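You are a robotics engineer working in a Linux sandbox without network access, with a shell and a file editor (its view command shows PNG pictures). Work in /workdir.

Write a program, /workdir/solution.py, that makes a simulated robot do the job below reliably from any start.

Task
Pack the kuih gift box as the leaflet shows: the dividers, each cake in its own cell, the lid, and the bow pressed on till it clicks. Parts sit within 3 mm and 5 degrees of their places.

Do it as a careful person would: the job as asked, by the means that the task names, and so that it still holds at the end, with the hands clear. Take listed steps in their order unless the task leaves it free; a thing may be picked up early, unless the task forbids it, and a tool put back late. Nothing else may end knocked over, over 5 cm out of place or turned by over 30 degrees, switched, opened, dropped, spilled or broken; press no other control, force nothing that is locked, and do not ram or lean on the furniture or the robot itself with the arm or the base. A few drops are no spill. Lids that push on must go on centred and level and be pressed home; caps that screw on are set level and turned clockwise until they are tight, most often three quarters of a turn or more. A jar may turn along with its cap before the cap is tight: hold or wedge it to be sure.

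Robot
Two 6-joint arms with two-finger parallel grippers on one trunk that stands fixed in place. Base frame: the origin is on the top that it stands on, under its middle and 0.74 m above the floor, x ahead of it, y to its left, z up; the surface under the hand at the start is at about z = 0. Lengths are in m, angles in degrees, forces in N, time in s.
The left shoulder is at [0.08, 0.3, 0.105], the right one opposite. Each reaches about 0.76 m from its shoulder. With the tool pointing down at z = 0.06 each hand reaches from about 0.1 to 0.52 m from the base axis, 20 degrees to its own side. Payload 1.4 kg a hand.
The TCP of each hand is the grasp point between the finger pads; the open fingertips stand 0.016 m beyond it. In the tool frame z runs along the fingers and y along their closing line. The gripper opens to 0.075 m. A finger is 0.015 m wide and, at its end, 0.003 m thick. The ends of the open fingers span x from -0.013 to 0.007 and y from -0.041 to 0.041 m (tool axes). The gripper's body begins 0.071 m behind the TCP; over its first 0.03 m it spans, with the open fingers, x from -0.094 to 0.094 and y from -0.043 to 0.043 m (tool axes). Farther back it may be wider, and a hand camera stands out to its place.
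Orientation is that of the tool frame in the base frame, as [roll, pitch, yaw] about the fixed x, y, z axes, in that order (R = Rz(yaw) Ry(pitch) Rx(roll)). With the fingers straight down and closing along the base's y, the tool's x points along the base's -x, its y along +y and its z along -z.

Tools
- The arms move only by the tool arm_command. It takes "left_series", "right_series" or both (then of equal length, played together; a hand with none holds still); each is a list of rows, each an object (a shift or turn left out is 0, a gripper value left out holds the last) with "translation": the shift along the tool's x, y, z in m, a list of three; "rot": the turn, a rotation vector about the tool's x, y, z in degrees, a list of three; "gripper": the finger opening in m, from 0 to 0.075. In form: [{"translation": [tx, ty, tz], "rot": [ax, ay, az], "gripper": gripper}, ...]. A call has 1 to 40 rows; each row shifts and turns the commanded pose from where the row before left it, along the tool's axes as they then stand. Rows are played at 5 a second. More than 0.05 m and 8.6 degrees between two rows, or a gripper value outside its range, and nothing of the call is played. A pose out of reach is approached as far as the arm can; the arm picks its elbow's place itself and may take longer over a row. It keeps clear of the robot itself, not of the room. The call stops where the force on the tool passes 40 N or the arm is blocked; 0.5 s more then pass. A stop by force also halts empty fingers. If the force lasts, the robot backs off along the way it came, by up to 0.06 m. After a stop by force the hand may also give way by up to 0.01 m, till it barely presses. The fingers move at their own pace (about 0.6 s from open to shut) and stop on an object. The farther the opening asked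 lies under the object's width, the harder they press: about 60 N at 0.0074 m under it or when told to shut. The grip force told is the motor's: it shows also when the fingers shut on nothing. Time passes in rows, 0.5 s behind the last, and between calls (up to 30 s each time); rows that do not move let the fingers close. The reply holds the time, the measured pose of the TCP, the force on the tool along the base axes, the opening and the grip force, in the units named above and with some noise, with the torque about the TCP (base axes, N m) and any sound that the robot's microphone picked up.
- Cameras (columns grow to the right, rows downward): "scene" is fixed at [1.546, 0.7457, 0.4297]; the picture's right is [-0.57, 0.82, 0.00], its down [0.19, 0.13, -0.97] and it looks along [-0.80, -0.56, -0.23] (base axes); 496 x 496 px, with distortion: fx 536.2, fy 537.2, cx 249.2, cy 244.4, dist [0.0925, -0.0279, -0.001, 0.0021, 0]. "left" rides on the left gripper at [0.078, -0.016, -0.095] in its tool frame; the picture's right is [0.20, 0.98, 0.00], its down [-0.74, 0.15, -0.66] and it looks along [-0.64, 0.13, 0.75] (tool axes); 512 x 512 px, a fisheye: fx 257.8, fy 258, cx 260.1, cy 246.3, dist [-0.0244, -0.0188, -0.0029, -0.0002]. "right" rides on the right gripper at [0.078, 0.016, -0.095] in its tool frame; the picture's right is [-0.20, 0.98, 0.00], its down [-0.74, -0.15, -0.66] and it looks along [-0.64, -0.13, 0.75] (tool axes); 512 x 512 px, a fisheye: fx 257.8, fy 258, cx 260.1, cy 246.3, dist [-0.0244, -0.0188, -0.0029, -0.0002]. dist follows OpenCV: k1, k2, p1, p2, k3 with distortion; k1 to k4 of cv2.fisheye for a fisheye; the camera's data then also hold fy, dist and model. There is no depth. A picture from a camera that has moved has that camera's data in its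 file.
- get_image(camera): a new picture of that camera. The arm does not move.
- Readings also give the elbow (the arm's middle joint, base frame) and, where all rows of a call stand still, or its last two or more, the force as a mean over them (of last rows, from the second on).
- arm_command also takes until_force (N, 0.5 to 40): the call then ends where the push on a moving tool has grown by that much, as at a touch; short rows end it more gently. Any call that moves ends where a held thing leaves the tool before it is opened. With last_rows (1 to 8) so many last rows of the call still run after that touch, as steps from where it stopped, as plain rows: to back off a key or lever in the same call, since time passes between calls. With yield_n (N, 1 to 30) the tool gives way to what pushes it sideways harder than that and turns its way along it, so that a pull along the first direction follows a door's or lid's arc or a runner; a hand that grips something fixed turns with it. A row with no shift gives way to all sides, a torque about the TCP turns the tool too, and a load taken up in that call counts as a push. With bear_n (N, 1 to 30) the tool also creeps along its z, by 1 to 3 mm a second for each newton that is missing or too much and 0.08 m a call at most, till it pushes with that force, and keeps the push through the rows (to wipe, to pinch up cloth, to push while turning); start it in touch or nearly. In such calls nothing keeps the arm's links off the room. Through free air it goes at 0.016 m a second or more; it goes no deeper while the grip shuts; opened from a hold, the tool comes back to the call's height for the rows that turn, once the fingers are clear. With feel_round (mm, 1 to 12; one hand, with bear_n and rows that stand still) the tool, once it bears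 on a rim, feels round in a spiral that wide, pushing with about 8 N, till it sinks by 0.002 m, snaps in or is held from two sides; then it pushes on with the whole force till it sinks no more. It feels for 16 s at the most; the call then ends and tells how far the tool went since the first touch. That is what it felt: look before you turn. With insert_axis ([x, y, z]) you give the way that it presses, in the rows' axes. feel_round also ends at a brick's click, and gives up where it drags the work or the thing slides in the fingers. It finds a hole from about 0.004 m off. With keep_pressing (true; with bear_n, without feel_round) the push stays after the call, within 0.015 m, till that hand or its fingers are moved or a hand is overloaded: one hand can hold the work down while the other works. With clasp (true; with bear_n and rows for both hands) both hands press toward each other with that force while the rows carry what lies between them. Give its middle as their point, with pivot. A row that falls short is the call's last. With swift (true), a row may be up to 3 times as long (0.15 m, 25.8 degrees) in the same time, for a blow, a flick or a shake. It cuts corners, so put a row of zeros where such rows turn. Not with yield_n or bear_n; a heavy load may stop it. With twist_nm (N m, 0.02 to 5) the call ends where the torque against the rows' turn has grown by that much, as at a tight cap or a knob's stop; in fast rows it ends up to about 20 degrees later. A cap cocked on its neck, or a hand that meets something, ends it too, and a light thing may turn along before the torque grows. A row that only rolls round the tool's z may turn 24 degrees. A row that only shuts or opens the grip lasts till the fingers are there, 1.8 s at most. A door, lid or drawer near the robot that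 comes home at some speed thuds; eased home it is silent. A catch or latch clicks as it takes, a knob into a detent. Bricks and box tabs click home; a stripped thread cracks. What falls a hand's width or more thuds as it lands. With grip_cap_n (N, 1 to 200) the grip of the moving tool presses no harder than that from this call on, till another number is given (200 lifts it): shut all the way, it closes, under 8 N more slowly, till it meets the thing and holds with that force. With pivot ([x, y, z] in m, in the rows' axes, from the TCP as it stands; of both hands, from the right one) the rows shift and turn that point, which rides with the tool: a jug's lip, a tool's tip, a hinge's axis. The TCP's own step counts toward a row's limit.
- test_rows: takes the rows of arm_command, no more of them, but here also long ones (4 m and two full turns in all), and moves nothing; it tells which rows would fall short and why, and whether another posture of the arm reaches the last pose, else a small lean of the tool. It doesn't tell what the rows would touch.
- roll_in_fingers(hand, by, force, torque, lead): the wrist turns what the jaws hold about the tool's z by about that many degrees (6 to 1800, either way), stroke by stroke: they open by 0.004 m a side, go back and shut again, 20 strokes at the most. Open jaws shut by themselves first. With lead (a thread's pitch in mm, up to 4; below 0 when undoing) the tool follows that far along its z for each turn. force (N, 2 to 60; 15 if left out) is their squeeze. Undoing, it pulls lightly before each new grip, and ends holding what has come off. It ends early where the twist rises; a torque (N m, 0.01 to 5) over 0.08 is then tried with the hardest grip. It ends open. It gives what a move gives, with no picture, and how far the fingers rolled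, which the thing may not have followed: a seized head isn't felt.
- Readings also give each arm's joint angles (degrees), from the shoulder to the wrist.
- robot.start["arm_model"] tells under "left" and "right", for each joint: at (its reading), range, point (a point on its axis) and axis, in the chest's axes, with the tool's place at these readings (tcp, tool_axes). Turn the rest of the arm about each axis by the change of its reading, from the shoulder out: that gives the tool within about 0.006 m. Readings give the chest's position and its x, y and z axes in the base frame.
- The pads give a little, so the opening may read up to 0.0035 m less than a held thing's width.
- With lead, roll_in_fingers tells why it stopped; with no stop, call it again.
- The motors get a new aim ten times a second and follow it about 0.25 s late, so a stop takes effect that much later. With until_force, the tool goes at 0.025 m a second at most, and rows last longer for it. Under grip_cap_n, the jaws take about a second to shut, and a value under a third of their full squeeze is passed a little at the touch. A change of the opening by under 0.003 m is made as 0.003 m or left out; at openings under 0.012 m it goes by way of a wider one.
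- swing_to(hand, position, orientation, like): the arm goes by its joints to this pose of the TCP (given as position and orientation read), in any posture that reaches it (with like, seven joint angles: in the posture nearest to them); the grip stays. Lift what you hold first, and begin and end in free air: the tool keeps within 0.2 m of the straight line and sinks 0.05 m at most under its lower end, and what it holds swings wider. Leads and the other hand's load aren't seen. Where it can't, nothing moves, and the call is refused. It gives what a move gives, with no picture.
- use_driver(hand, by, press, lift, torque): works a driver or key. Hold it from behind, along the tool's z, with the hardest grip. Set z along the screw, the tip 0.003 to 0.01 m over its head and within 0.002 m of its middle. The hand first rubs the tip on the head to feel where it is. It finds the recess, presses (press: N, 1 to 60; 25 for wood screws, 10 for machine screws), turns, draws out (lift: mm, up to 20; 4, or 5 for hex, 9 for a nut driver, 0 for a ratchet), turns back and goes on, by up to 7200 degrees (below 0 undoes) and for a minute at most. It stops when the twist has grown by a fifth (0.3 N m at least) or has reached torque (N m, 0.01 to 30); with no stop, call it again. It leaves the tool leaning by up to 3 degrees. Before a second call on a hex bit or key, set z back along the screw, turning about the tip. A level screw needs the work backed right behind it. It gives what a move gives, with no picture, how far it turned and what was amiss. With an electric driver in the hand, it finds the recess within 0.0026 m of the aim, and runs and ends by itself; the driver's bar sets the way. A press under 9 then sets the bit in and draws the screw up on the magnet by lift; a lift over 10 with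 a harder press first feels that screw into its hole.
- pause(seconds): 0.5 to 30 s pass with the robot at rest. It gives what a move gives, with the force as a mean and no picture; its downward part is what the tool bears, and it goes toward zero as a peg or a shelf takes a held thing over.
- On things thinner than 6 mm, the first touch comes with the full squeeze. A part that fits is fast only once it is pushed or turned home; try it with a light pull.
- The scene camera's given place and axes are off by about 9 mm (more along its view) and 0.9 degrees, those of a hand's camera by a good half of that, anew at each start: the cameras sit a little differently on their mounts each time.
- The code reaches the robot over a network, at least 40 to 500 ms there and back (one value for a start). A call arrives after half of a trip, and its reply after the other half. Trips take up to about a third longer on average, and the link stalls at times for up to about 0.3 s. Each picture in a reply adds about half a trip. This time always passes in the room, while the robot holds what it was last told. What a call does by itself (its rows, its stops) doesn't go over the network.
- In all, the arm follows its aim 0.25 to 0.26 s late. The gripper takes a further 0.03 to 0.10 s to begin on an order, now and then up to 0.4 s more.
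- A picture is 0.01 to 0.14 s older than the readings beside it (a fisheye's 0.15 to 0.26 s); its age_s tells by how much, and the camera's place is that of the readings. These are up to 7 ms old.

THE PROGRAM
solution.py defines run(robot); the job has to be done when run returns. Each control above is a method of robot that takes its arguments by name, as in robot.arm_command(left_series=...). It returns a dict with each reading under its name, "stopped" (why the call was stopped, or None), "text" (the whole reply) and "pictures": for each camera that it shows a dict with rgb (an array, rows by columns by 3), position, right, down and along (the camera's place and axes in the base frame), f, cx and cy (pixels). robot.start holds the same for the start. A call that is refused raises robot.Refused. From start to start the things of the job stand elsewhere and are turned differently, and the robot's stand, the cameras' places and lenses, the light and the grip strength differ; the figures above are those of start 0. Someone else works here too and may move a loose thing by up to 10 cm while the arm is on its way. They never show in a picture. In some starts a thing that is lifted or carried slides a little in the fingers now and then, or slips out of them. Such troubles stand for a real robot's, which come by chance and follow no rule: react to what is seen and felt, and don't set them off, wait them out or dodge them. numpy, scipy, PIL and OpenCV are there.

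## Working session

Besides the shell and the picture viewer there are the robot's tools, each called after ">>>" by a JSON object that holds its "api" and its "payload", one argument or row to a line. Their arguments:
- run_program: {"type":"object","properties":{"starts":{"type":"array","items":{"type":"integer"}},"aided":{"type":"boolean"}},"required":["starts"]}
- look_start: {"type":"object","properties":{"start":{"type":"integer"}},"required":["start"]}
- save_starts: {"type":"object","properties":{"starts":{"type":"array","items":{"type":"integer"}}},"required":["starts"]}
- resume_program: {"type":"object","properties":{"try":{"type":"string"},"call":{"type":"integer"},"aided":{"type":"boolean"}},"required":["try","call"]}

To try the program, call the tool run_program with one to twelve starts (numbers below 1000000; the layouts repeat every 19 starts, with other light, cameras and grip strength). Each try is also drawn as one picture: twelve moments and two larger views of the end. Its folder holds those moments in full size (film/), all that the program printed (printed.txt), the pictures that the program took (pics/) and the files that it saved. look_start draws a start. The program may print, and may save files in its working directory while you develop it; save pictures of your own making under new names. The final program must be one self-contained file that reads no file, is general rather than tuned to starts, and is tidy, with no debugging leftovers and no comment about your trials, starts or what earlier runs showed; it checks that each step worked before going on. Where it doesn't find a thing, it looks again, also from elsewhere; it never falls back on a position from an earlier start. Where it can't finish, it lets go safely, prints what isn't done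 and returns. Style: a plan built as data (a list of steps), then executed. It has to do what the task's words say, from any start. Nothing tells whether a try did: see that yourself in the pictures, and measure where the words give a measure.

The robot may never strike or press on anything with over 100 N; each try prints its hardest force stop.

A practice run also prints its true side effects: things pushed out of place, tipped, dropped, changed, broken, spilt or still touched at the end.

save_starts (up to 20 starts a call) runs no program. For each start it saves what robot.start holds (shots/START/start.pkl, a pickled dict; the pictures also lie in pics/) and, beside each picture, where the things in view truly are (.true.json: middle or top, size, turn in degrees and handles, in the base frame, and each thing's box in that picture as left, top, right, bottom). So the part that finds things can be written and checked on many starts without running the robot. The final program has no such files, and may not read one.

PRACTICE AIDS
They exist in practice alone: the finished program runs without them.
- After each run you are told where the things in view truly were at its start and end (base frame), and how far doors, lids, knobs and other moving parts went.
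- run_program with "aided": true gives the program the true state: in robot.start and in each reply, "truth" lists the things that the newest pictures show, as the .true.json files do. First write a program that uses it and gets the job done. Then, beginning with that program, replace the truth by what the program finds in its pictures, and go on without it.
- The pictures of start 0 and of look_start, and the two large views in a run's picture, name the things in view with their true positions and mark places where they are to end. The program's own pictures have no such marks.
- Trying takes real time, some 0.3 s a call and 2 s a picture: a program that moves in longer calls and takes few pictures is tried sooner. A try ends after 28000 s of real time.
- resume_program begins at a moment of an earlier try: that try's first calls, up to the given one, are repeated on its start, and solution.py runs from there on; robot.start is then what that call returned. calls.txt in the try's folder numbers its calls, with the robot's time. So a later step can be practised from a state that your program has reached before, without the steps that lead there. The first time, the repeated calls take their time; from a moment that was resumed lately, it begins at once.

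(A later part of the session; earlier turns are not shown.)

```bash
cd /workdir/dev; cat src/g_world.py src/h_moves.py; cat fall4.py; cat fall2.py
```

```text
# ---------------------------------------------------------------- the table

STOCK = ['box', 'tray', 'rack', 'leaflet', 'lid', 'bow', 'tin', 'red cake'] + 2 * [
    'yellow divider', 'white divider', 'pink cake', 'yellow cake', 'blue cake', 'green cake']
CELL = 6 * MM
GRID = np.stack(np.meshgrid(np.arange(-.05, 1.05, CELL), np.arange(-.75, .75, CELL), indexing='ij'), -1)
ASKEW = spread(3, 3, 3, 3, 3, 3)
IN_SLOTS = spread(.4, 1.5, 3, 1, 2, 1)
IN_RACK = spread(2, .5, .3, .5, .1, .3)
SNUG = spread(.3, .3, .3, .1, .1, .3)
# A fit can slip by the width of the lid's gilt stripe, so it is tried from each of these offsets as well.
STRIPE_STARTS = [spread(x, y, 0, 0, 0, 0) for x in (0, -3.5, 3.5) for y in (0, -3.5, 3.5)]
TILTS = np.repeat([0, 1], 3)
ATTITUDES = [about(2, heading * 2 * np.pi / count) @ about(0, tilt * 30 * DEG)
             for tilt, count in enumerate((1, 6, 10, 12, 10, 6, 1)) for heading in range(count)]
PICTURE_AGE = .3        # a picture shows the past: the arm has to be at rest for so long before it (s)


class World:
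    """Both arms, and everything on the table as far as it is known."""

    def __init__(self, robot):
        self.robot, self.belief = robot, Belief()
        self.arms = [Arm(robot, self.belief, side) for side in ('left', 'right')]
        self.things = [Thing(self.belief, kind) for kind in STOCK]
        self.box, self.tray, self.rack, self.leaflet, self.lid, self.bow = self.things[:6]
        self.probe = Node(self.belief, None, np.eye(4), ROUGH)
        self.bare = np.zeros(GRID.shape[:2], bool)
        self.looks = 0

    def forget(self):
        self.belief.forget()
        self.bare[:] = False
        for arm in self.arms:
            arm.merits.clear()

    def found(self, *but):
        return [thing for thing in self.things if thing.found and thing not in but]

    def unfound(self):
        """What the job needs and no picture has shown yet; the tin is only in the way, if it is there at all."""
        return [thing.kind for thing in self.things if not thing.found and thing.kind != 'tin']

    def contents(self, *holders):
        return [thing for thing in self.found() if thing.parent in holders]

    def other(self, arm):
        return self.arms[arm is self.arms[0]]

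    def look(self, arm, *wanted):
        """Takes a picture with this hand, follows the things that are known and seeks those that are not.

        Tells whether the wanted things were all seen in it.
        """
        time.sleep(PICTURE_AGE)
        arm.take(self.robot.get_image(camera=arm.side)['pictures'][arm.side], arm.held is None)
        self.looks += 1
        self.mask_robot(arm)
        if arm.held:
            arm.held.squeeze(arm.opening)
        eye = arm.camera.pose[:3, 3]
        things = [thing for thing in self.things if not self.covered(thing)]
        for thing in sorted(things, key=lambda t: (t is not self.box, -t.shape.radius / norm(t.pose[:3, 3] - eye))):
            if thing.found:
                self.track(arm, thing, thing in wanted)
        for holder in (self.box, self.rack):
            if sum(part.seen == self.looks for part in self.contents(holder)) > 2:
                holder.missed, holder.seen, holder.merit = False, self.looks, 1.
        for thing in things:
            if not thing.found:
                self.seek(arm, thing, .64)
            elif thing.tumbled and thing.parent is None:
                if thing.missed or thing in wanted:
                    self.seek_tumbled(arm, thing)
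            elif (thing.missed or thing in wanted and thing.merit < .8) and thing.parent is None:
                self.seek(arm, thing, max(.8 if thing.seen == self.looks else .72, thing.merit + .06))
        self.chart(arm)
        return all(thing.seen == self.looks for thing in wanted)

    def mask_robot(self, arm):
        view, seen_from, other = arm.view, inv(arm.camera.pose), self.other(arm)
        view.cover(TRUNK, seen_from)
        for *centre, radius in carry(seen_from, other.balls(other.q)):
            size = np.arcsin(min((radius + .012) / norm(centre), 1)) * view.focus[0] * 1.15
            cv2.circle(view.clear, view.project(np.array(centre)).round().astype(int).tolist(), int(size), 0, -1)

    def judge(self, arm, node, shape, others, slack, start=None):
        """Matches a shape near a node's pose, and rates the match by its edges and its tints."""
        match = arm.match(node, shape, others, slack, start)
        pose = inv(arm.camera.pose) @ node.pose @ twist(match.offset)
        match.area, match.agrees = arm.view.agreement(shape, pose, arm.scene(others))
        edges, enough = max(match.share, match.crisp - .1), 35 if node is arm.held else 60
        match.fit = match.share + match.crisp + match.agrees
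        match.merit = min((edges + min(match.agrees, .9)) / 2, edges + .17) * (match.length > enough)
        return match

    def blur(self, thing):
        return BLUR * dict(tin=20, tray=8, leaflet=8, rack=4).get(thing.kind, 1)

    def covered(self, thing):
        return self.lid.parent is self.box and self.box in (thing, thing.parent) and thing not in (self.lid, self.bow)

    def holder(self, thing):
        return next((arm for arm in self.arms if arm.held is thing), None)

    def slack(self, thing):
        """How far a thing may have moved unnoticed, by where it is."""
        if self.holder(thing):
            return thing.play()
        if thing.tumbled:
            return ASKEW
        return dict(divider=IN_SLOTS, bow=ASKEW).get(thing.family, NUDGE) if thing.parent is self.box else NUDGE

    def track(self, arm, thing, wanted):
        """Refines a thing's pose if the picture shows it, and marks it as missed if it should but does not."""
        slack = self.slack(thing)
        match = self.judge(arm, thing, thing.shape, self.found(thing), slack / 3)
        for start in STRIPE_STARTS if wanted and thing is self.lid else ():
            rival = self.judge(arm, thing, thing.shape, self.found(thing), slack / 3, start + match.offset * TILTS)
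            if rival.fit > match.fit + .05 and rival.length > .8 * match.length:
                match = rival
        believed = best = thing.local
        for sunk in (0, .009, .018) if self.holder(thing) else (0,):
            if wanted and (not sunk or match.merit < .65):
                thing.local = believed @ shift(z=-sunk)
                whole = self.appearance(thing)[0] if self.contents(thing) else thing.shape
                wide = self.judge(arm, thing, whole, self.found(thing, *self.contents(thing)), 2.5 * slack)
                better = wide.merit > match.merit + .1 or wide.fit > match.fit + .2 and thing.family != 'cake'
                if better and wide.merit > .72 and wide.length > .6 * match.length:
                    match, best = wide, thing.local
                    self.belief.loosen(thing, 2.5 * slack)
        thing.local = best
        thing.merit = match.merit
        if match.length > 90:
            arm.merits.append(match.merit)
        if match.merit > .62 or match.share > .45 + 30 / (match.length + 1):
            arm.accept(thing, match, self.blur(thing), slack)
            thing.missed, thing.seen = False, self.looks
        elif match.area > 400 and match.length > 90 and match.merit < .45 or match.area > 150 and match.agrees < .25:
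            thing.missed = thing is not self.leaflet and (wanted or arm.held is not self.lid)

    def unexplained(self, arm, thing, others):
        """The pixels that show neither the robot nor a known thing that could be taken for this one."""
        view, clear = arm.view, arm.view.clear
        view.clear = clear.copy()
        holders = [self.box, self.lid] + [self.tray] * (thing.family == 'cake')
        for known in others:
            if not known.missed and known not in holders:
                view.cover(known.shape, inv(arm.camera.pose) @ known.pose, 2)
        free, view.clear = view.clear, clear
        return free

    def places(self, step):
        places = GRID[::step, ::step].reshape(-1, 2)
        if self.leaflet.found:
            places = places[(places - self.leaflet.pose[:2, 3]) @ self.leaflet.pose[:2, 0] > -.25]
        return places

    def appearance(self, thing):
        """The shape and the look by which a thing is sought, with all that it holds."""
        load = [(part.kind, part.local) for part in self.contents(thing) if part not in (self.lid, self.bow)]
        look = LOOKS[thing.kind]
        if thing is self.rack:
            load = load if thing.found else SLOTS
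            look = LOOKS['full rack'] if len(load) > 2 else look
        elif load:
            look = laden_box_look(load)
        return SHAPES[thing.kind].laden([(TOPS.get(kind, SHAPES[kind]), pose) for kind, pose in load]), look

    def seek(self, arm, thing, least):
        """Looks for a thing anywhere in the picture, and takes the best match with more than the least merit."""
        kind = thing.kind
        if 'divider' in kind and not self.rack.found or 'cake' in kind and not self.tray.found:
            return
        others = [other for other in self.found(thing) if other.parent is not thing]
        (shape, look), best = self.appearance(thing), None
        places = self.places(3 if thing is self.leaflet else 2 if kind in ('box', 'tray', 'tin') else 1)
        for pose, score in arm.view.spot(look, arm.camera.pose, self.unexplained(arm, thing, others), places, 4):
            if norm(pose[:3, 3] - arm.camera.pose[:3, 3]) > .8 or thing is self.leaflet and score < .68:
                continue
            for turn in [0] if look[0] or thing.period < 45 * DEG else [0, 30, 60]:
                guess = pose @ flat(0, 0, turn * DEG, self.level(kind, pose))
                self.probe.put(None, guess, ROUGH)
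                match = self.judge(arm, self.probe, shape, others, SNUG)
                fit = guess @ twist(match.offset)
                if match.merit > least and not self.crowded(thing, fit, others):
                    least, best = match.merit, (guess, match)
            if least > .88:
                break
        if best:
            known, yaw = thing.found, yaw_of(thing.pose)
            thing.put(None, best[0], ROUGH)
            arm.accept(thing, best[1], self.blur(thing))
            if known:
                thing.relabel(np.round((yaw - yaw_of(thing.pose)) / thing.period) * thing.period)
            thing.found, thing.missed, thing.seen, thing.merit = True, False, self.looks, least
            if thing is self.rack and not known:
                self.fill_rack()

    def tumbles(self, arm, cake, spot):
        """Guesses at how a cake lies that shows at a spot, as (pose, doubt, odds): on a face, or propped up anyhow."""
        level, half = self.level(cake.kind, spot), SHAPES[cake.kind].high * [1, 1, .5]
        depth = np.r_[unit((spot - arm.camera.pose)[:3, 3]) * 12 * MM, 0, 0, 0]
        propped, resting = np.c_[np.diag(spread(6, 6, 6, 11, 11, 11)), depth], np.diag(ROUGH * [.6, .6, 2, 1, 1, 1])
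        for turn in np.concatenate([pose @ about(2, np.arange(0, cake.period - DEG, 30 * DEG)) for pose in ATTITUDES]):
            on_face = [(level + abs(turn[2, :3]) @ half, resting, 1.08)] * int(abs(turn[2, :3]).max() > .99)
            for height, doubt, odds in on_face + [(.028, propped, 1)]:
                from_middle = turn @ shift(z=-half[2])
                yield shift(*spot[:2, 3], height) @ from_middle, adjoint(inv(from_middle)) @ doubt, odds

    def seek_tumbled(self, arm, cake):
        """Looks for a cake in any attitude; the fit that explains the most wins, the known one if it is as good."""
        def worth(match, pose, odds):
            extent = (match.area * match.length) ** .25
            return (match.fit - 1.5) * extent * (odds + .03 * pose[2, 2]) * (match.merit > .7)

        others, best, places = self.found(cake), None, self.places(1)
        least = worth(self.judge(arm, cake, cake.shape, others, SNUG), cake.pose, 1.1) * (cake.seen == self.looks)
        for tint in ('green', 'pale') if cake.kind == 'green cake' else cake.kind.split()[:1]:
            free = self.unexplained(arm, cake, [other for other in others if tint in tints_of(other.shape)])
            look = 0, [(tint, True, ring(5, 24, 4)), (tint, False, ring(33, 20))]
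            for spot, _ in arm.view.spot(look, arm.camera.pose, free, places[norm(places - arm.pose[:2, 3]) < .25], 3):
                for guess, doubt, odds in self.tumbles(arm, cake, spot):
                    self.probe.put(None, guess, doubt)
                    match = self.judge(arm, self.probe, cake.shape, others, SNUG)
                    value = worth(match, guess @ twist(match.offset), odds)
                    if value > least:
                        least, best = value, (guess, doubt, match)
        if best:
            cake.put(None, *best[:2])
            arm.accept(cake, best[2])
            cake.missed, cake.seen, cake.merit = False, self.looks, best[2].merit

    def crowded(self, thing, pose, others):
        """Whether a thing could not stand at a pose, for its twin is there or the tray's rim."""
        if thing.family == 'cake' and 90 * MM < abs((inv(self.tray.pose) @ pose)[:2, 3]).max() < 124 * MM:
            return True
        return any(twin.kind == thing.kind and norm((twin.pose - pose)[:3, 3]) < .015 for twin in others)

    def fill_rack(self):
        for kind, slot in SLOTS:
            divider = next(thing for thing in self.things if thing.kind == kind and not thing.found)
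            divider.put(self.rack, self.rack.pose @ slot, IN_RACK)
            divider.found = True

    def level(self, kind, pose):
        """The height of what a thing of this kind stands on at this place."""
        levels = [(self.lid, LID_SEAT + LID_TOP)] * (kind == 'bow' and self.covered(self.box))
        for holder, height in levels + [(self.tray, 4 * MM), (self.box, LID_SEAT if kind == 'lid' else FLOOR)]:
            over = (abs((inv(holder.pose) @ pose)[:2, 3]) < holder.shape.high[0]).all()
            if over and holder.found and holder.kind != kind:
                return height
        return 0.

    def chart(self, arm):
        """Notes the spots of the table that this picture shows to be bare."""
        if any(thing.seen == self.looks for thing in self.things):
            points = apply(inv(arm.camera.pose), np.insert(GRID, 2, 0, -1))
            bare = cv2.erode(arm.view.tints['table'] * arm.view.clear, np.ones((5, 5)))
            self.bare |= (arm.view.sample(bare, arm.view.project(points)) > .8) & (norm(points) < .7)

    @staticmethod
    def cells(points):
        """Where points lie on the grid, as pixels."""
        return ((points[..., :2] - GRID[0, 0]) / CELL)[..., ::-1]

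    def floor_plan(self, *but, balls=()):
        """For each spot of the grid, how far it is from the table's edge, the things on it and these balls."""
        def fill(image, points):
            return cv2.fillConvexPoly(image, cv2.convexHull(self.cells(points).round().astype(np.int32)), 1)

        standing = [apply(thing.pose, thing.bulk.corners[0]) for thing in self.found() if thing.parent is None]
        spanned, taken = np.zeros((2, *self.bare.shape), np.uint8)
        self.bare |= cv2.dilate(fill(spanned, np.concatenate(standing)), np.ones((9, 9))) > 0
        for thing in self.found(*but):
            for corners in thing.bulk.corners * (thing.parent not in but):
                fill(taken, apply(thing.pose, corners))
        for ball in balls:
            if ball[2] - ball[3] < RIM + 8 * MM:
                cv2.circle(taken, self.cells(ball).round().astype(int).tolist(), round(ball[3] / CELL), 1, -1)
        table = cv2.morphologyEx(self.bare.astype(np.uint8), cv2.MORPH_CLOSE, np.ones((15, 15)))
        taken[TRUNK.gap(np.eye(4), np.insert(GRID, [2, 2], .02, -1)[..., None, :]) < 0] = 1
        return cv2.distanceTransform(table * (1 - taken), cv2.DIST_L2, 5) * CELL
# ---------------------------------------------------------------- getting about

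def leaning(tilt):
    """The tool pointing down and ahead along x, tilted by so many degrees from upright."""
    return about(1, np.pi - np.asarray(tilt) * DEG)


def raised(poses, up, back=0.):
    return shift(z=up) @ poses @ shift(z=-back)


def stance(arm, heading, out, up, tilt):
    """The posture with the TCP at this heading (degrees), distance and height from the arm's base."""
    facing = frame(arm.chain.base) @ about(2, np.asarray(heading) * DEG)
    return arm.chain.joints(facing @ shift(out, 0, up) @ leaning(tilt))


TUCKED = (.2, .32, 45)
# Where each hand looks from when things are sought: heading toward the other arm, distance, height, tilt.
LOOKOUTS = [(0, .22, .32, 45), (35, .28, .25, 22), (65, .27, .25, 22), (35, .3, .32, 50), (-10, .28, .25, 22)]
FAR_LOOKOUTS = [(heading, out, up, tilt) for out, up, tilt in ((.45, .2, 40), (.3, .17, 10), (.56, .16, 45))
                for heading in (20, 45, -5, 70, -30, 90)]
TRAVEL = np.array([.45, .35, .3, .2, .15, .1])      # roughly how far each joint carries the hand (m a radian)


class Mover(World):
    """Moves the arms so that they keep clear of everything."""

    def __init__(self, robot):
        super().__init__(robot)
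        self.dice = np.random.default_rng(1)

    def room(self, arm, q, opening=None, but=(), load=None, alone=False):
        """The least gap between the arm in each posture, with its load, and anything else."""
        balls, other = arm.balls(q, opening), self.other(arm)
        hand, own = balls[..., :-9, :], balls[..., -9:-6, :]
        balls = np.delete(balls, -9, -2)
        if load is not None:
            balls = np.concatenate([carry(arm.flange.pose_at(q) @ load[1], load[0].bulk.balls), balls], -2)
        theirs = other.balls(other.q)[np.r_[0, 1, -25:0]]
        gaps = [(balls[..., 2] - balls[..., 3]).min(-1), TRUNK.gap(np.eye(4), np.delete(balls, [-8, -7], -2))]
        for some, more, spare in [(hand, own, .01)] + [(balls[..., ::2, :], theirs, .05)] * (not alone):
            apart = norm(some[..., :, None, :3] - more[..., None, :, :3]) - some[..., 3:] - more[..., None, :, 3]
            gaps.append(apart.min((-1, -2)) - spare)
        for thing in self.found(arm.held, *but):
            gaps.append(thing.bulk.gap(thing.pose, balls) - .008 * (thing is self.leaflet))
        return np.min(gaps, 0)

    def route(self, arm, goal, margin=.014):
        """The shortest clear way to a posture over straight stretches of the joints, or None."""
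        load = arm.held and (arm.held, arm.held.local)
        ends = np.array([arm.q, goal])
        tools, rooms = arm.flange.pose_at(ends), self.room(arm, ends, load=load)
        lifted = [arm.joints_for(raised(tools, up, back))
                  for up, back in ((.02, .02), (.04, 0), (.05, .05), (.1, .05), (.15, .15))]
        headings = np.sort(ends[:, 0]) / DEG + [-40, 40]
        drawn = stance(arm, *self.dice.uniform([headings[0], .2, .1, 10], [headings[1], .55, .35, 55], (40, 4)).T)
        drawn[:, 4:] = self.dice.random((40, 1)) * ends[self.dice.integers(2, size=40), 4:]
        stops = np.concatenate([*lifted, stance(arm, ends[:, 0] / DEG, *TUCKED), drawn])
        stops = stops[np.isfinite(arm.strain(stops))]
        stops = np.r_[ends, stops[self.room(arm, stops, load=load) > margin]]
        lengths = norm((stops[:, None] - stops) * TRAVEL) + .03
        checked = set()
        while True:
            before = dijkstra(lengths, indices=1, return_predecessors=True)[1]
            if before[0] < 0:
                return None
            way = [0]
            while way[-1] != 1:
                way.append(before[way[-1]])
            for a, b in set(zip(way, way[1:])) - checked:
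                q = np.linspace(stops[a], stops[b], int(lengths[a, b] / .012) + 2)
                away = norm(arm.flange.pose_at(q)[:, None, :3, 3] - tools[:, :3, 3])
                if (self.room(arm, q, load=load) < np.minimum((rooms - MM + .15 * away).min(1), margin)).any():
                    lengths[a, b] = lengths[b, a] = 0
                    break
                checked.add((a, b))
            else:
                return stops[way[1:]]

    def go(self, arm, goal, grip=None):
        """Travels to a posture."""
        way = self.route(arm, goal)
        if way is None:
            raise Setback('no clear way')
        for q in way:
            if arm.follow([q], .025 if arm.held else .04, free=True, grip=grip):
                raise Setback('the arm was stopped on its way')

    def park(self, arm):
        """Tucks an arm in, turned away from the other one."""
        q = stance(arm, np.array([40, 25, 10, -5, -20, -35]) * np.sign(arm.chain.base[1]), *TUCKED)
        q = q[np.argmax(np.minimum(self.room(arm, q), .025))]
        if norm(q - arm.q) > .1:
            self.go(arm, q)

    def use(self, arm):
        """Gets the other arm out of this one's way."""
        self.park(self.other(arm))
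        return arm

    def rise(self):
        """Lifts both hands from where they start, before anything is known of the table."""
        for arm in self.arms:
            arm.follow([stance(arm, arm.q[0] / DEG, *place) for place in ((.33, .2, 15), (.22, .32, 45))], .04)

    def scan(self, lookouts, done):
        """Looks from one lookout after the other until done says so."""
        for arm in self.arms:
            for k, (heading, *place) in enumerate(lookouts):
                q = stance(arm, -heading * np.sign(arm.chain.base[1]), *place)
                if done():
                    return True
                if np.isfinite(arm.strain(q)) and self.room(arm, q, .075) > .02 and self.route(arm, q) is not None:
                    self.go(arm, q, grip=None if arm.held else (.075, .05, .03, .015)[k % 4])
                    self.look(arm)
            self.go(arm, stance(arm, 0, *TUCKED))
        return done()

    def vantages(self, arm, point):
        """Postures from which this hand's camera has the point in free view, the best first."""
        heading = np.arctan2(*(point - arm.chain.base)[1::-1])
        turn, tilt, far = self.dice.uniform([-40, 0, .2], [40, 55, .5], (300, 3)).T
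        poses = (frame(point) @ about(2, heading + turn * DEG) @ leaning(tilt)
                 @ frame(far[:, None] * [.25, 0, -.97] - arm.camera.local[:3, 3]))
        q = arm.joints_for(poses)
        cost = arm.strain(q) + 8 * far + tilt / 60 + self.dice.random(300) * .5 + 3 * (arm.held is not None)
        best = np.argsort(cost)[:min(40, np.isfinite(cost).sum())]
        best = best[self.room(arm, q[best]) > .025]
        return [(cost[k], arm, q[k]) for k in best]

    def inspect(self, thing):
        """Looks at a thing from close by, from elsewhere if need be, and at last all over the table."""
        for _ in range(3):
            choices = [choice for arm in self.arms for choice in self.vantages(arm, thing.pose[:3, 3])[:1]]
            if choices:
                _, arm, q = min(choices, key=lambda choice: choice[0])
                self.go(self.use(arm), q)
                if self.look(arm, thing):
                    return
        thing.missed = True
        if thing.family == 'cake' and not thing.tumbled:
            thing.tumble()
            raise Setback(f'the {thing.kind} is gone from its place')
        if thing.parent is self.box:
            thing.put(None, thing.pose, ROUGH)
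        if not any(self.scan(lookouts, lambda: not thing.missed) for lookouts in (LOOKOUTS, FAR_LOOKOUTS)):
            raise Setback(f'the {thing.kind} is nowhere to be seen')

    def survey(self):
        """Finds everything, and learns on the way how the arms and cameras truly stand.

        Where the pictures do not agree well with one another, it begins again from the better guess at the wrists.
        """
        for enough in (.81, .78, .74, .7):
            self.forget()
            self.scan(LOOKOUTS, lambda: False)
            if min(np.mean(arm.merits or [0]) for arm in self.arms) > enough:
                break
        else:
            raise Setback('the pictures do not agree')
        if self.leaflet.found:
            self.scan(FAR_LOOKOUTS, lambda: not self.unfound())
        if self.unfound():
            raise Setback('not found: ' + ', '.join(self.unfound()))
from fall import *
CFG.update(out='/tmp/rp',draw=False)
for i,(name,W,arm,cake,reply,tr) in enumerate(cases()):
    if name not in sys.argv[1:]:continue
    W.robot.get_image=lambda camera:reply
    f=f'/tmp/pose_{name}.pkl';cake.tumble()
    if os.path.exists(f):cake.put(None,pickle.load(open(f,'rb')),SNUG)
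    else:W.look(arm,cake);pickle.dump(cake.pose,open(f,'wb'))
    P=inv(W.box.pose)@cake.pose@MID;print(name,P[:3,3]*1e3,'top',P[:3,2],'box yaw %.0f'%(yaw_of(W.box.pose)/DEG),W.box.pose[:2,3]*1e3)
    for d in (0,6,10):
        grasps=(HOLDS[cake.kind].turns[:,None]@(MID@about(1,np.arange(0,360,8)*DEG))[:,None]@shift(2*MM,0,-(6+np.array([d]))*MM)).reshape(-1,4,4)
        for a in W.arms:
            T=cake.pose@grasps;q=a.joints_for(np.array([raised(T,*l) for l in PICK_LIFTS]));ok=np.isfinite(a.strain(q).max(0))
            if not ok.any():print(' ',d,a.side,'unreachable');continue
            r=W.room(a,q[:,ok],W.gape(cake),[cake],alone=True);k=np.argsort(-r.min(0))[:3]
            balls=a.balls(q[0,ok][k[0]],W.gape(cake));w=min(W.found(cake),key=lambda t:t.bulk.gap(t.pose,balls))
            print(' ',d,a.side,ok.sum(),[(int(np.flatnonzero(ok)[j]),int(np.arccos(-T[ok][j,2,2])/DEG),(r[:,j]*1e3).round(1).tolist()) for j in k[:2]],w.kind)
from fall import *
k,n=map(int,sys.argv[1].split('/'));CFG.update(out='/tmp/rp',draw=False)
for i,(name,W,arm,thing,reply,tr) in enumerate(cases()):
    if i//2%n!=k or len(sys.argv)>2 and name[:5] not in sys.argv[2:]:continue
    W.robot.get_image=lambda camera:reply
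    thing.tumble();thing.put(None,shift(.02,.02,.03)@thing.pose,ROUGH)
    t0=time.time();r=W.look(arm,thing);T=thing.pose@shift(z=thing.shape.middle[2])
    e=(T[:3,3]-tr[0])*1e3;t=np.arccos(min(T[2,2],1))/DEG
    try:
        a,g,goal=W.righting(thing);how='%s pick %.0f put %.0f -> %.0f at %s'%(a.side,np.arccos(-(thing.pose@g)[2,2])/DEG,np.arccos(-goal[2,2])/DEG,np.arccos((goal@inv(g))[2,2])/DEG,goal[:3,3]*1e3)
    except Setback as x:how=x
    print(name,thing.kind,tr[2],'%.0fs'%(time.time()-t0),r,'%.2f err %s tilt %.0f'%(thing.merit,e,t),'' if norm(e-[2,3,0])<6 and abs(t-tr[2])<10 else 'BAD',how,flush=True)
```

```bash
cd /workdir/dev; cat src/e_eye.py src/f_arm.py; cat xdrop.py dr.sh xf.py; cat harness.py
```

```text
IN_PADS = spread(3, .4, 3, .5, 3, .5)           # how far a held thing may slide unnoticed, in the tool's axes

CAKE_IN_PADS = spread(.6, .4, .6, .5, 1, .5)


class Thing(Node):
    """A thing on the table. Its pose counts once it is found; it is missed while it is not seen where it was.

    A cake that may have fallen over is tumbled, until it is seen to stand upright.
    """

    def __init__(self, belief, kind):
        super().__init__(belief, None, np.eye(4), np.zeros(6))
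        self.kind, self.shape, self.bulk = kind, SHAPES[kind], BULKS[kind]
        self.found, self.missed, self.tumbled, self.seen, self.merit = False, False, False, -2, 0.
        self.family, self.taken_at, self.taken_from, self.home = kind.split()[-1], None, None, None
        self.period = PERIODS.get(kind, 90) * DEG

    def put(self, parent, pose, sigma):
        super().put(parent, pose, sigma)
        shapes = TUMBLED if self.tumbled else TOPS if isinstance(parent, Thing) and self.kind in TOPS else SHAPES
        self.shape = shapes[self.kind]

    def tumble(self):
        self.tumbled = True
        self.put(None, self.pose, ROUGH)

    def forget(self):
        super().forget()
        self.found = self.missed = False

    def play(self):
        """The ways in which a held thing may slide in the pads, in its own axes.

        A cake hangs straight under the pads and does little but sink; the lid may also spin.
        """
        cake = self.family == 'cake'
        own = spread(.3, .3, 3 if cake else .3, .1, .1, 3 * (self.kind == 'lid'))
        return np.c_[adjoint(inv(self.local)) * (CAKE_IN_PADS if cake else IN_PADS), np.diag(own)]

    def squeeze(self, opening):
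        """A cake or the bow gives way between the pads."""
        if self.family in ('cake', 'bow'):
            shape = SHAPES[self.kind]
            self.shape = shape.squeezed(self.local[1, :3], np.clip(opening / 2 / shape.high[1], .5, 1))


GROUND = Shape([('table', brick((-1500, 1500), (-1500, 1500), (-10, 0)))])
WOBBLE = spread(.6, .6, .6, .15, .15, .15)      # what the arm's model leaves unexplained in a new posture
BLUR = spread(.25, .25, .25, .12, .12, .12)     # what a match gets wrong however clear the picture is
NUDGE = spread(3, 3, .3, .1, .1, 3)             # how far a resting thing may have been pushed unnoticed
ROUGH = spread(15, 15, .5, .1, .1, 12)          # how well a thing's pose is known when it is first spotted


class Eye:
    """One hand's tool and camera as nodes of the filter."""

    def __init__(self, belief, side, start):
        self.belief, self.side = belief, side
        self.chain = Chain(start['arm_model'][side], np.round(start['chest position'], 3))
        picture = start['pictures'][side]
        axes = np.array([picture['right'], picture['down'], picture['along']]).T
        read = self.told(start)
        self.flange = Flange(belief, self.chain, self.chain.joints(read))
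        self.tool = Node(belief, self.flange, np.eye(4), WOBBLE)
        mount = inv(read) @ frame(picture['position'], Rotation.from_matrix(axes).as_matrix())
        self.camera = Node(belief, self.tool, mount, spread(3.5, 3.5, 3.5, .5, .5, .5))
        self.opening, self.balance, self.view, self.merits = start[side + '_width'], PALETTE[0], None, []

    def told(self, reply):
        turn = Rotation.from_euler('xyz', reply[self.side + '_orientation'], degrees=True)
        return frame(reply[self.side + '_position'], turn.as_matrix())

    def moved(self, q):
        """Takes in new motor angles: the gears' play changes sides and the unexplained error fades."""
        flange, change = self.flange, q - self.flange.q
        flange.q, flange.lash = q, np.clip(flange.lash - change[0], -flange.LASH, flange.LASH)
        keep = np.exp(-norm(change) / .6)
        self.tool.local = twist(keep * untwist(self.tool.local))
        self.belief.loosen(self.tool, WOBBLE * np.sqrt(1 - keep ** 2), keep)

    def take(self, picture, empty):
        """Makes a picture the current view; empty fingers in it tell how the camera sits."""
        self.view = View(picture, self.camera.pose, self.balance)
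        self.balance, hand = self.view.balance, hand_shape(round(self.opening / MM * 2) / 2)
        if empty:
            match = self.match(self.tool, hand, [], spread(.3, .3, .3, .1, .1, .1))
            if match.share > .5:
                self.accept(self.tool, match, spread(.5, .3, .5, .5, .5, .5))
        self.view.cover(hand, inv(self.camera.local))

    def relation(self, node):
        """How a node's pose as the camera sees it depends on the filter's state."""
        return adjoint(inv(node.pose)) @ (node.jacobian() - self.camera.jacobian())

    def scene(self, things):
        seen_from = inv(self.camera.pose)
        return [(GROUND, seen_from)] + [(thing.shape, seen_from @ thing.pose) for thing in things]

    def match(self, node, shape, others, slack, start=None):
        J = self.relation(node)
        doubt = J @ self.belief.cover @ J.T + covariance(slack)
        return Match(self.view, shape, inv(self.camera.pose) @ node.pose, doubt, self.scene(others), start)

    def accept(self, node, match, blur=BLUR, slack=None):
        """Feeds a match to the filter. One that disagrees with it is put down to the thing having moved."""
        J, soften = self.relation(node), np.linalg.inv(np.eye(6) + match.weight * blur ** 2)
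        weight, pull = soften @ match.weight, soften @ match.pull
        doubt = J @ self.belief.cover @ J.T
        scaled = np.linalg.solve(np.eye(6) + weight @ doubt, pull)
        rest = match.offset - doubt @ scaled
        match.surprise = scaled @ doubt @ scaled + rest @ weight @ rest
        if slack is not None and match.surprise > 20:
            self.belief.loosen(node, slack)
        self.belief.fuse(J, weight, pull)
# ---------------------------------------------------------------- moving

class Setback(Exception):
    """A move or a check did not go as meant; the things in doubt are looked for and the step is tried afresh."""

    def __init__(self, what, *doubted):
        super().__init__(what)
        self.doubted = doubted


FRICTION = np.array([.14, .35, .13, .2, .22, .17]) * DEG     # how far each joint trails its command
STIFFNESS = 550                                              # of the arm in touch (N a metre)


class Arm(Eye):
    """One arm. Poses are true ones in the base frame, except aim: the commanded pose, as the robot reads it."""

    def __init__(self, robot, belief, side):
        super().__init__(belief, side, robot.start)
        self.robot, self.aim, self.lead = robot, self.told(robot.start), np.zeros(6)
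        self.held, self.reply, self.clicks, self.shunned = None, robot.start, 0, []
        self.camera_y = round(self.camera.local[1, 3] / MM)

    @property
    def q(self):
        return self.flange.q

    @property
    def pose(self):
        return self.tool.pose

    @property
    def force(self):
        return np.array(self.reply.get(self.side + '_mean force', self.reply[self.side + '_ft_force']))

    @property
    def squeeze(self):
        return self.reply[self.side + '_grip_force']

    def joints_for(self, poses):
        return self.flange.joints_for(poses)

    def strain(self, q):
        """How awkward each posture is: 0 at best, infinite where a joint is at its end or the reach runs out."""
        room = np.minimum(q - self.chain.low, self.chain.high - q) / DEG
        room[..., 2] = np.minimum(room[..., 2], (q[..., 2] / DEG - 10) / 2)
        dislike = sum(6 * np.exp(-(norm(q - shunned) / .25) ** 2) for shunned in self.shunned)
        return np.where(room.min(-1) > 1, (4 / (np.maximum(room, 1) + 3)).sum(-1) - .4 + dislike, np.inf)

    def balls(self, q, opening=None):
        """Balls that fill the hand and the arm's links in each posture."""
        opening = self.opening if opening is None else opening
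        hand = carry(self.flange.pose_at(q), hand_balls(round(opening / MM), self.camera_y))
        parts = np.array([0, .4, .7, 1, 1.2, 1.45, 1.7, 2, 2.5])
        links = np.maximum(1 - abs(parts[:, None] - np.arange(4)), 0) @ self.chain.links(q)
        radii = np.broadcast_to(np.array([50, 40, 40, 55, 65, 55, 45, 42, 42])[:, None] * MM, links.shape[:-1] + (1,))
        return np.concatenate([hand, np.concatenate([links, radii], -1)], -2)

    def send(self, poses, grip=None, **options):
        """Commands these poses, one a row; tells why the robot stopped short, if it did."""
        steps = untwist(inv(np.r_[[self.aim], poses[:-1]]) @ poses)
        rows = [dict(translation=step[:3].tolist(), rot=(step[3:] / DEG).tolist()) for step in steps]
        if grip is not None:
            rows[0]['gripper'] = float(np.clip(grip, 0, .075))
        for first in range(0, len(rows), 40):
            self.reply = self.robot.arm_command(**{self.side + '_series': rows[first:first + 40]}, **options)
            self.aim = poses[min(first + 40, len(rows)) - 1]
            self.moved(self.chain.joints(self.told(self.reply)))
            self.opening = self.reply[self.side + '_width']
            self.clicks += any(sound in str(self.reply.get('heard')) for sound in ('snap', 'click'))
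            balked = 'out of reach' in self.reply['text']
            if balked:
                self.shunned.append(self.chain.joints(poses[-1]))
            if self.reply['stopped'] or balked:
                self.aim, self.lead = self.told(self.reply), np.zeros(6)
                return self.reply['stopped'] or 'out of reach'

    def follow(self, path, stride, free=False, **options):
        """Moves through these postures by at most stride a row, leading each joint by its friction."""
        path = np.r_[[self.q], path]
        fine = np.concatenate([np.linspace(a, b, 12)[1:] for a, b in zip(path, path[1:])])
        start, leads = self.chain.joints(self.aim), [self.lead]
        for change in np.diff(fine, axis=0, prepend=path[:1]):
            leads.append(np.clip(leads[-1] + 3 * change, -FRICTION, FRICTION))
        fine = np.r_[[start], fine + leads[1:] + np.linspace(1, 0, len(fine))[:, None] * (start - self.q - self.lead)]
        poses = self.chain.tool(fine)
        steps = untwist(inv(poses[:-1]) @ poses[1:])
        way = np.r_[0, np.cumsum(np.maximum(norm(steps[:, :3]) / stride,
                                            norm(steps[:, 3:]) / min(stride * 5, 7.5 * DEG)) + 1e-9)]
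        marks = np.linspace(0, way[-1], int(way[-1]) + 2)[1:]
        if way[-1] > 2:
            marks = np.r_[marks[0] / 3, marks[:-1], marks[-1] - marks[0] / 3, marks[-1]]
        rows = np.stack([np.interp(marks, way, joint) for joint in fine.T], -1)
        rows = np.r_[rows, rows[-1:].repeat(2 * free, 0)]
        self.lead = leads[-1]
        stopped = self.send(self.chain.tool(rows), **options)
        if free and not stopped:
            self.aim = self.chain.tool(rows[-1] + .3 * (self.q + self.lead - rows[-1]))
        return stopped

    def line(self, *goals, stride=.01, loosely=False, **options):
        """Moves the tool straight to each of these poses in turn; loosely, only as nearly as the joints allow."""
        poses = [between(a, b, np.linspace(0, 1, 9)[1:]) for a, b in zip([self.pose, *goals], goals)]
        path = self.joints_for(np.concatenate(poses) @ inv(self.tool.local))
        if loosely:
            bent = path + np.maximum(7 * DEG - path[:, 2:3], 0) * [0, -.5, 1, -.5, 0, 0]
            path = np.clip(bent, self.chain.low + DEG, self.chain.high - DEG)
        elif path[-1, 2] < 2 * DEG or (path[3:] < self.chain.low).any() or (path[3:] > self.chain.high).any():
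            raise Setback('the way is out of reach')
        return self.follow(path, stride, **options)

    def miss(self, goal, lever=.04):
        """How far the tool is from a pose; height counts half, a turn as it shows at the end of the lever."""
        return np.hypot(norm((goal - self.pose)[:3, 3] * [1, 1, .5]), lever * apart(goal, self.pose)[1])

    def settle(self, goal, within=.8 * MM, lever=.04):
        """Brings the tool to rest closely at a pose in free air."""
        for _ in range(5):
            if self.miss(goal, lever) < within:
                return
            if self.line(goal, free=True) or (self.pose - goal)[2, 3] > 5 * MM and self.force[2] > 10:
                raise Setback('the hand met something')

    def press(self, force):
        """Leans straight down, harder and harder, till the tool bears this force or something clicks."""
        clicks = self.clicks
        for _ in range(16):
            depth = np.clip((force + 2 - self.force[2]) / STIFFNESS, 3 * MM, 8 * MM)
            stopped = self.send((shift(z=-depth) @ self.aim)[None].repeat(3, 0))
            if stopped or self.clicks > clicks or self.force[2] > force:
                break
        self.send(between(self.aim, shift(z=-2 * MM) @ self.told(self.reply), [.25, .5, .75, 1]))
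        return self.clicks > clicks

    def grip(self, opening, force=200):
        """Moves the fingers till they rest, pressing with no more than this force."""
        self.send(self.aim[None].repeat(2 if force > 8 else 5, 0), grip=opening, grip_cap_n=force)
        for _ in range(4):
            before = self.opening
            if abs(before - opening) < 1.6 * MM or self.squeeze > min(force, 40) * .7:
                break
            self.send(self.aim[None].repeat(2, 0))
            if abs(self.opening - before) < .4 * MM:
                break
import sys;sys.path.insert(0,'/workdir/dev')
from harness import *
def job(W):
    rng=np.random.default_rng(SEED);R=W.robot;gone=[]
    for n,k in enumerate(range(K0,19)):
        part=PLAN[k].details[0]
        try:
            way=W.way(part)
            if way is None:continue
            arm,thing=way.arm,way.thing
            W.seize(arm,thing,way.grasp);W.packed[part]=thing;W.back_off(arm);W.confirm(arm,thing)
            goal=W.bearing(way,shift(z=.05))
            route=W.route(W.use(arm),arm.joints_for(goal))
            for q in route[:-1]:arm.follow([q],.025,free=True)
            def cmd(**kw):
                rows=kw[arm.side+'_series'];i=int(rng.uniform(.35,.9)*len(rows));rows[i]['gripper']=.04
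                del R.arm_command;return R.arm_command(**kw)
            R.arm_command=cmd
            arm.follow([route[-1]],.025,free=True);arm.send(arm.aim[None].repeat(4,0));arm.held=None
            W.lay_flat(thing,ROUGH);W.clear(arm);W.park(arm)
            tr=[t for t in R.get_image(camera=arm.side)['truth']+R.get_image(camera='scene')['truth'] if 'cake' in t['name'] and t['name'].split()[0]==thing.kind.split()[0]]
            tw=[o for o in W.found(thing)+gone if o.kind==thing.kind]
            t=max(tr,key=lambda t:min([norm((o.pose[:2,3]-t['centre'][:2])) for o in tw]+[9]))
            say('DROP',n,thing.kind,t['centre'],t['yaw'],t['tilt'],'box',(inv(W.box.pose)@np.r_[t['centre'],1])[:3]*1e3,'tray',(inv(W.tray.pose)@np.r_[t['centre'],1])[:2]*1e3)
            thing.put(None,flat(*t['centre'][:2],t['yaw']*DEG,t['centre'][2]-.014),ROUGH);thing.missed=True
            for j in range(2):
                _,a,q=min([c for a in W.arms for c in W.vantages(a,thing.pose[:3,3])[:1]],key=lambda c:c[0])
                W.go(W.use(a),q);time.sleep(.3);r=R.get_image(camera=a.side)
                ck(W,'d%d_%d'%(n,j));pickle.dump((a.side,W.things.index(thing),r,t),open('d%d_%d.pkl'%(n,j),'wb'))
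            gone.append(thing);W.things.remove(thing)
        except Setback as e:
            say('skip',e)
            for a in W.arms:
                if a.held:a.grip(.045);a.held=None
                W.clear(a)
import score;score.score=lambda t:''
def run(robot):main(robot,job,resume='RUN/ck_K0.pkl')
#!/bin/bash
cd /workdir/dev; sed "s/RUN/$1/; s/K0/$2/g; s/SEED/$3/" xdrop.py > /tmp/xr.py; python3 build.py /tmp/xr.py; grep "CK $2 " ../runs/$1/log.txt
import sys;sys.path.insert(0,'/workdir/dev')
from harness import *
def job(W):
    try:steps(W,range(len(PLAN)));print('ALL DONE')
    except Setback as e:print('GAVE UP',e);ck(W,'fail')
    W.let_go()
def run(robot):main(robot,job)
"""dev: runs a function on a Packer with logging, drawn pictures, checkpoints and a recording."""
import sys,os,time,traceback,pickle,copy;sys.path.insert(0,'/workdir/dev')
import sol,dbg,cv2,numpy as np
from sol import *
from rec import Recorder,Replay
np.set_printoptions(precision=1,suppress=True,linewidth=200)
U=spread(1,1,1,1,1,1)
AGE=sol.PICTURE_AGE;sol.PICTURE_AGE=0
PARTS=DIVIDERS+CAKES+[LID,BOW]
LOG=[];CFG=dict(out='.',draw=True,base=0)
def log(*a):LOG.append(' '.join(str(x) for x in a))
def say(*a):log(*a);print(*a)
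def calls(R):return CFG['base']+(len(R.log) if isinstance(R,Recorder) else R.n)
def patch(cls,name):
    def deco(f):
        old=getattr(cls,name);old=getattr(old,'orig',old)
        def new(s,*a,**k):return f(old,s,*a,**k)
        new.orig=old;setattr(cls,name,new)
    return deco
@patch(World,'look')
def _(f,W,arm,*wanted):
    r=f(W,arm,*wanted)
    log('look',W.looks,arm.side,dbg.tracks(W,wanted) if wanted else '','MISSED '+','.join(dbg.short(t) for t in W.things if t.missed) if any(t.missed for t in W.things) else '', 'inhand %s'%(untwist(arm.held.local)/U) if arm.held else '')
    if CFG['draw']:cv2.imwrite(f"{CFG['out']}/L{W.looks:03d}.jpg",dbg.draw(W,arm,sol),[1,88])
    return r
@patch(World,'forget')
def _(f,W):
    if W.looks:say('RESURVEY',[round(np.mean(a.merits or [0]),2) for a in W.arms],*[a.flange.errors[3:6]/DEG for a in W.arms])
    f(W)
@patch(World,'judge')
def _(f,W,arm,node,*a):
    m=f(W,arm,node,*a);node.latest=dbg.Brief(m);return m
@patch(Arm,'send')
def _(f,a,poses,grip=None,**kw):
    try:r=f(a,poses,grip,**kw);return r
    except Exception as e:r=repr(e);raise
    finally:
        if 'r' in locals():
            e=a.told(a.reply)
            ex=[x for x in a.reply['text'].split('\n') if not x.startswith(('left','right','time','chest'))]
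            log(' ',calls(a.robot),'t%.0f'%a.reply['time'],a.side[0],len(poses),'p',a.pose[:3,3]*1e3,'lag',(poses[-1]-e)[:3,3]*1e3,'F',a.force,'w%.1f g%.1f'%(a.opening*1e3,a.reply[a.side+'_grip_force']),r or '',' '.join(ex)[:200])
@patch(Arm,'follow')
def _(f,a,path,stride,**kw):
    r=f(a,path,stride,**kw);g=a.chain.tool(np.array(path[-1]));e=a.chain.tool(a.q)
    LOG[-1]+=' miss %s %.1f'%((e-g)[:3,3]*1e3,sol.apart(e,g)[1]/DEG);return r
@patch(Setback,'__init__')
def _(f,e,*a):
    f(e,*a);log('SETBACK',a[0])
class P(pickle.Pickler):
    def persistent_id(s,o):
        if isinstance(o,(Recorder,Replay)):return 'robot'
        if isinstance(o,(View,Match)):return 'none'
        if isinstance(o,Shape):return 'none'
        if isinstance(o,Part):return PARTS.index(o) if o in PARTS else None
        if isinstance(o,dict) and 'pictures' in o:return 'reply'
def ck(W,name):
    log('CK',name,calls(W.robot))
    with open(f"{CFG['out']}/ck_{name}.pkl",'wb') as f:P(f).dump((calls(W.robot),W))
def load(path,R):
    class Un(pickle.Unpickler):
        def persistent_load(s,i):return PARTS[i] if isinstance(i,int) else dict(robot=R,none=None,reply=R.start)[i]
    CFG['base'],W=Un(open(path,'rb')).load()
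    for t in W.things:t.shape,t.bulk,t.family=(TOPS if t.parent is W.box and t.kind in TOPS else SHAPES)[t.kind],BULKS[t.kind],t.kind.split()[-1]
    W.setbacks=0
    if isinstance(W.belief.members,list):W.belief.members=dict.fromkeys(W.belief.members)
    for a in W.arms:a.merits=getattr(a,'merits',[])
    for t in W.things:t.home=getattr(t,'home',None);t.taken_at=getattr(t,'taken_at',t.home);t.seen=t.seen or -2;t.taken_from=getattr(t,'taken_from',None);t.tumbled=getattr(t,'tumbled',False);t.shape=TUMBLED[t.kind] if t.tumbled else t.shape
    for t in W.things:t.period=PERIODS.get(t.kind,90)*DEG
    for a in W.arms:a.shunned=getattr(a,'shunned',[])
    return W
def main(robot,job,out='.',resume=None):
    CFG.update(out=out,base=0);LOG.clear();sol.PICTURE_AGE=0 if isinstance(robot,Replay) else AGE
    R=robot if isinstance(robot,Replay) else Recorder(robot);W=load('/workdir/runs/'+resume,R) if resume else Packer(R);t0=time.time()
    try:job(W)
    except Replay.End as e:print('replay ends at',e)
    except Exception:
        print(traceback.format_exc()[-(60 if 'too many' in traceback.format_exc()[-40:] else 500):])
    if R is not robot and 'truth' in robot.start and len(W.packed)>9:
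        import score
        try:say(score.score(robot.get_image(camera='scene')['truth']))
        except Exception as e:print('no score',repr(e))
    print('real %.0fs cpu %.0fs looks %d calls %d'%(time.time()-t0,time.process_time(),W.looks,calls(R)))
    open(out+'/log.txt','w').write('\n'.join(LOG)+'\n')
    if R is not robot:R.save();ck(W,'end')
    return W
def err(W,way):return untwist(inv(W.box.pose@way.place)@way.thing.pose)/U
@patch(Packer,'way')
def _(f,W,step,things=None):
    w=f(W,step,things)
    if things is None:log('WAY',step.kind,w and '%s %.1f tilt %.0f at %s'%(w.arm.side,w.cost,np.arccos(-w.grasp[2,2])/DEG,w.grasp[:3,3]*1e3))
    return w
@patch(Packer,'sits')
def _(f,W,step,*a):
    t=W.packed.get(step)
    if t is None or t.parent is not W.box:return f(W,step,*a)
    last=[t.pose];put=t.put
    t.put=lambda *x:(last.append(t.pose),put(*x))
    try:r=f(W,step,*a)
    finally:del t.put
    T=inv(W.seat(t,step.place))@(last[-1] if len(last)>1 else t.pose)
    log('SITS',step.kind,r,T[:3,3]*1e3,'%.1f %.1f'%(np.arccos(min(T[2,2],1))/DEG,wrap(yaw_of(T),np.pi/2)/DEG));return r
@patch(Packer,'stand')
def _(f,W,steps,*a):
    t=time.process_time();r=f(W,steps,*a)
    log('STAND',len(steps),r and '%s %s %.0f -> %s %.0f rel %.0f'%(r[0].arm.side,r[0].path[0,:2,3]*1e3,yaw_of(r[0].path[0])/DEG,r[0].path[-1,:2,3]*1e3,yaw_of(r[0].path[-1])/DEG,r[1]/DEG),'%.0fs'%(time.process_time()-t));return r
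def told(h):return h and '%s %s turn %.0f tilt %.0f at %s by %s'%(dbg.short(h.thing),h.arm.side,yaw_of(inv(h.path[0])@h.path[-1])/DEG,np.arccos(-h.poses[0,2,2])/DEG,h.grasp[:2,3]*1e3,(h.path[-1]-h.path[0])[:2,3]*1e3)
@patch(Packer,'lid_haul')
def _(f,W,*but):
    h=f(W,*but);log('HAUL',len(but),'lack %.0f'%(1e3*W.lid_lack(W.lid.pose)),told(h));return h
@patch(Packer,'tugs')
def _(f,W,*but):
    hs=f(W,*but);log('TUGS',len(but),np.array([1e3*W.too_far(d.pose) for d in W.contents(W.rack)]),' | '.join(told(h) for h in hs));return hs
def steps(W,ks):
    for k in ks:ck(W,k);log('STEP',PLAN[k].title);W.persist(PLAN[k].job,*PLAN[k].details)
```

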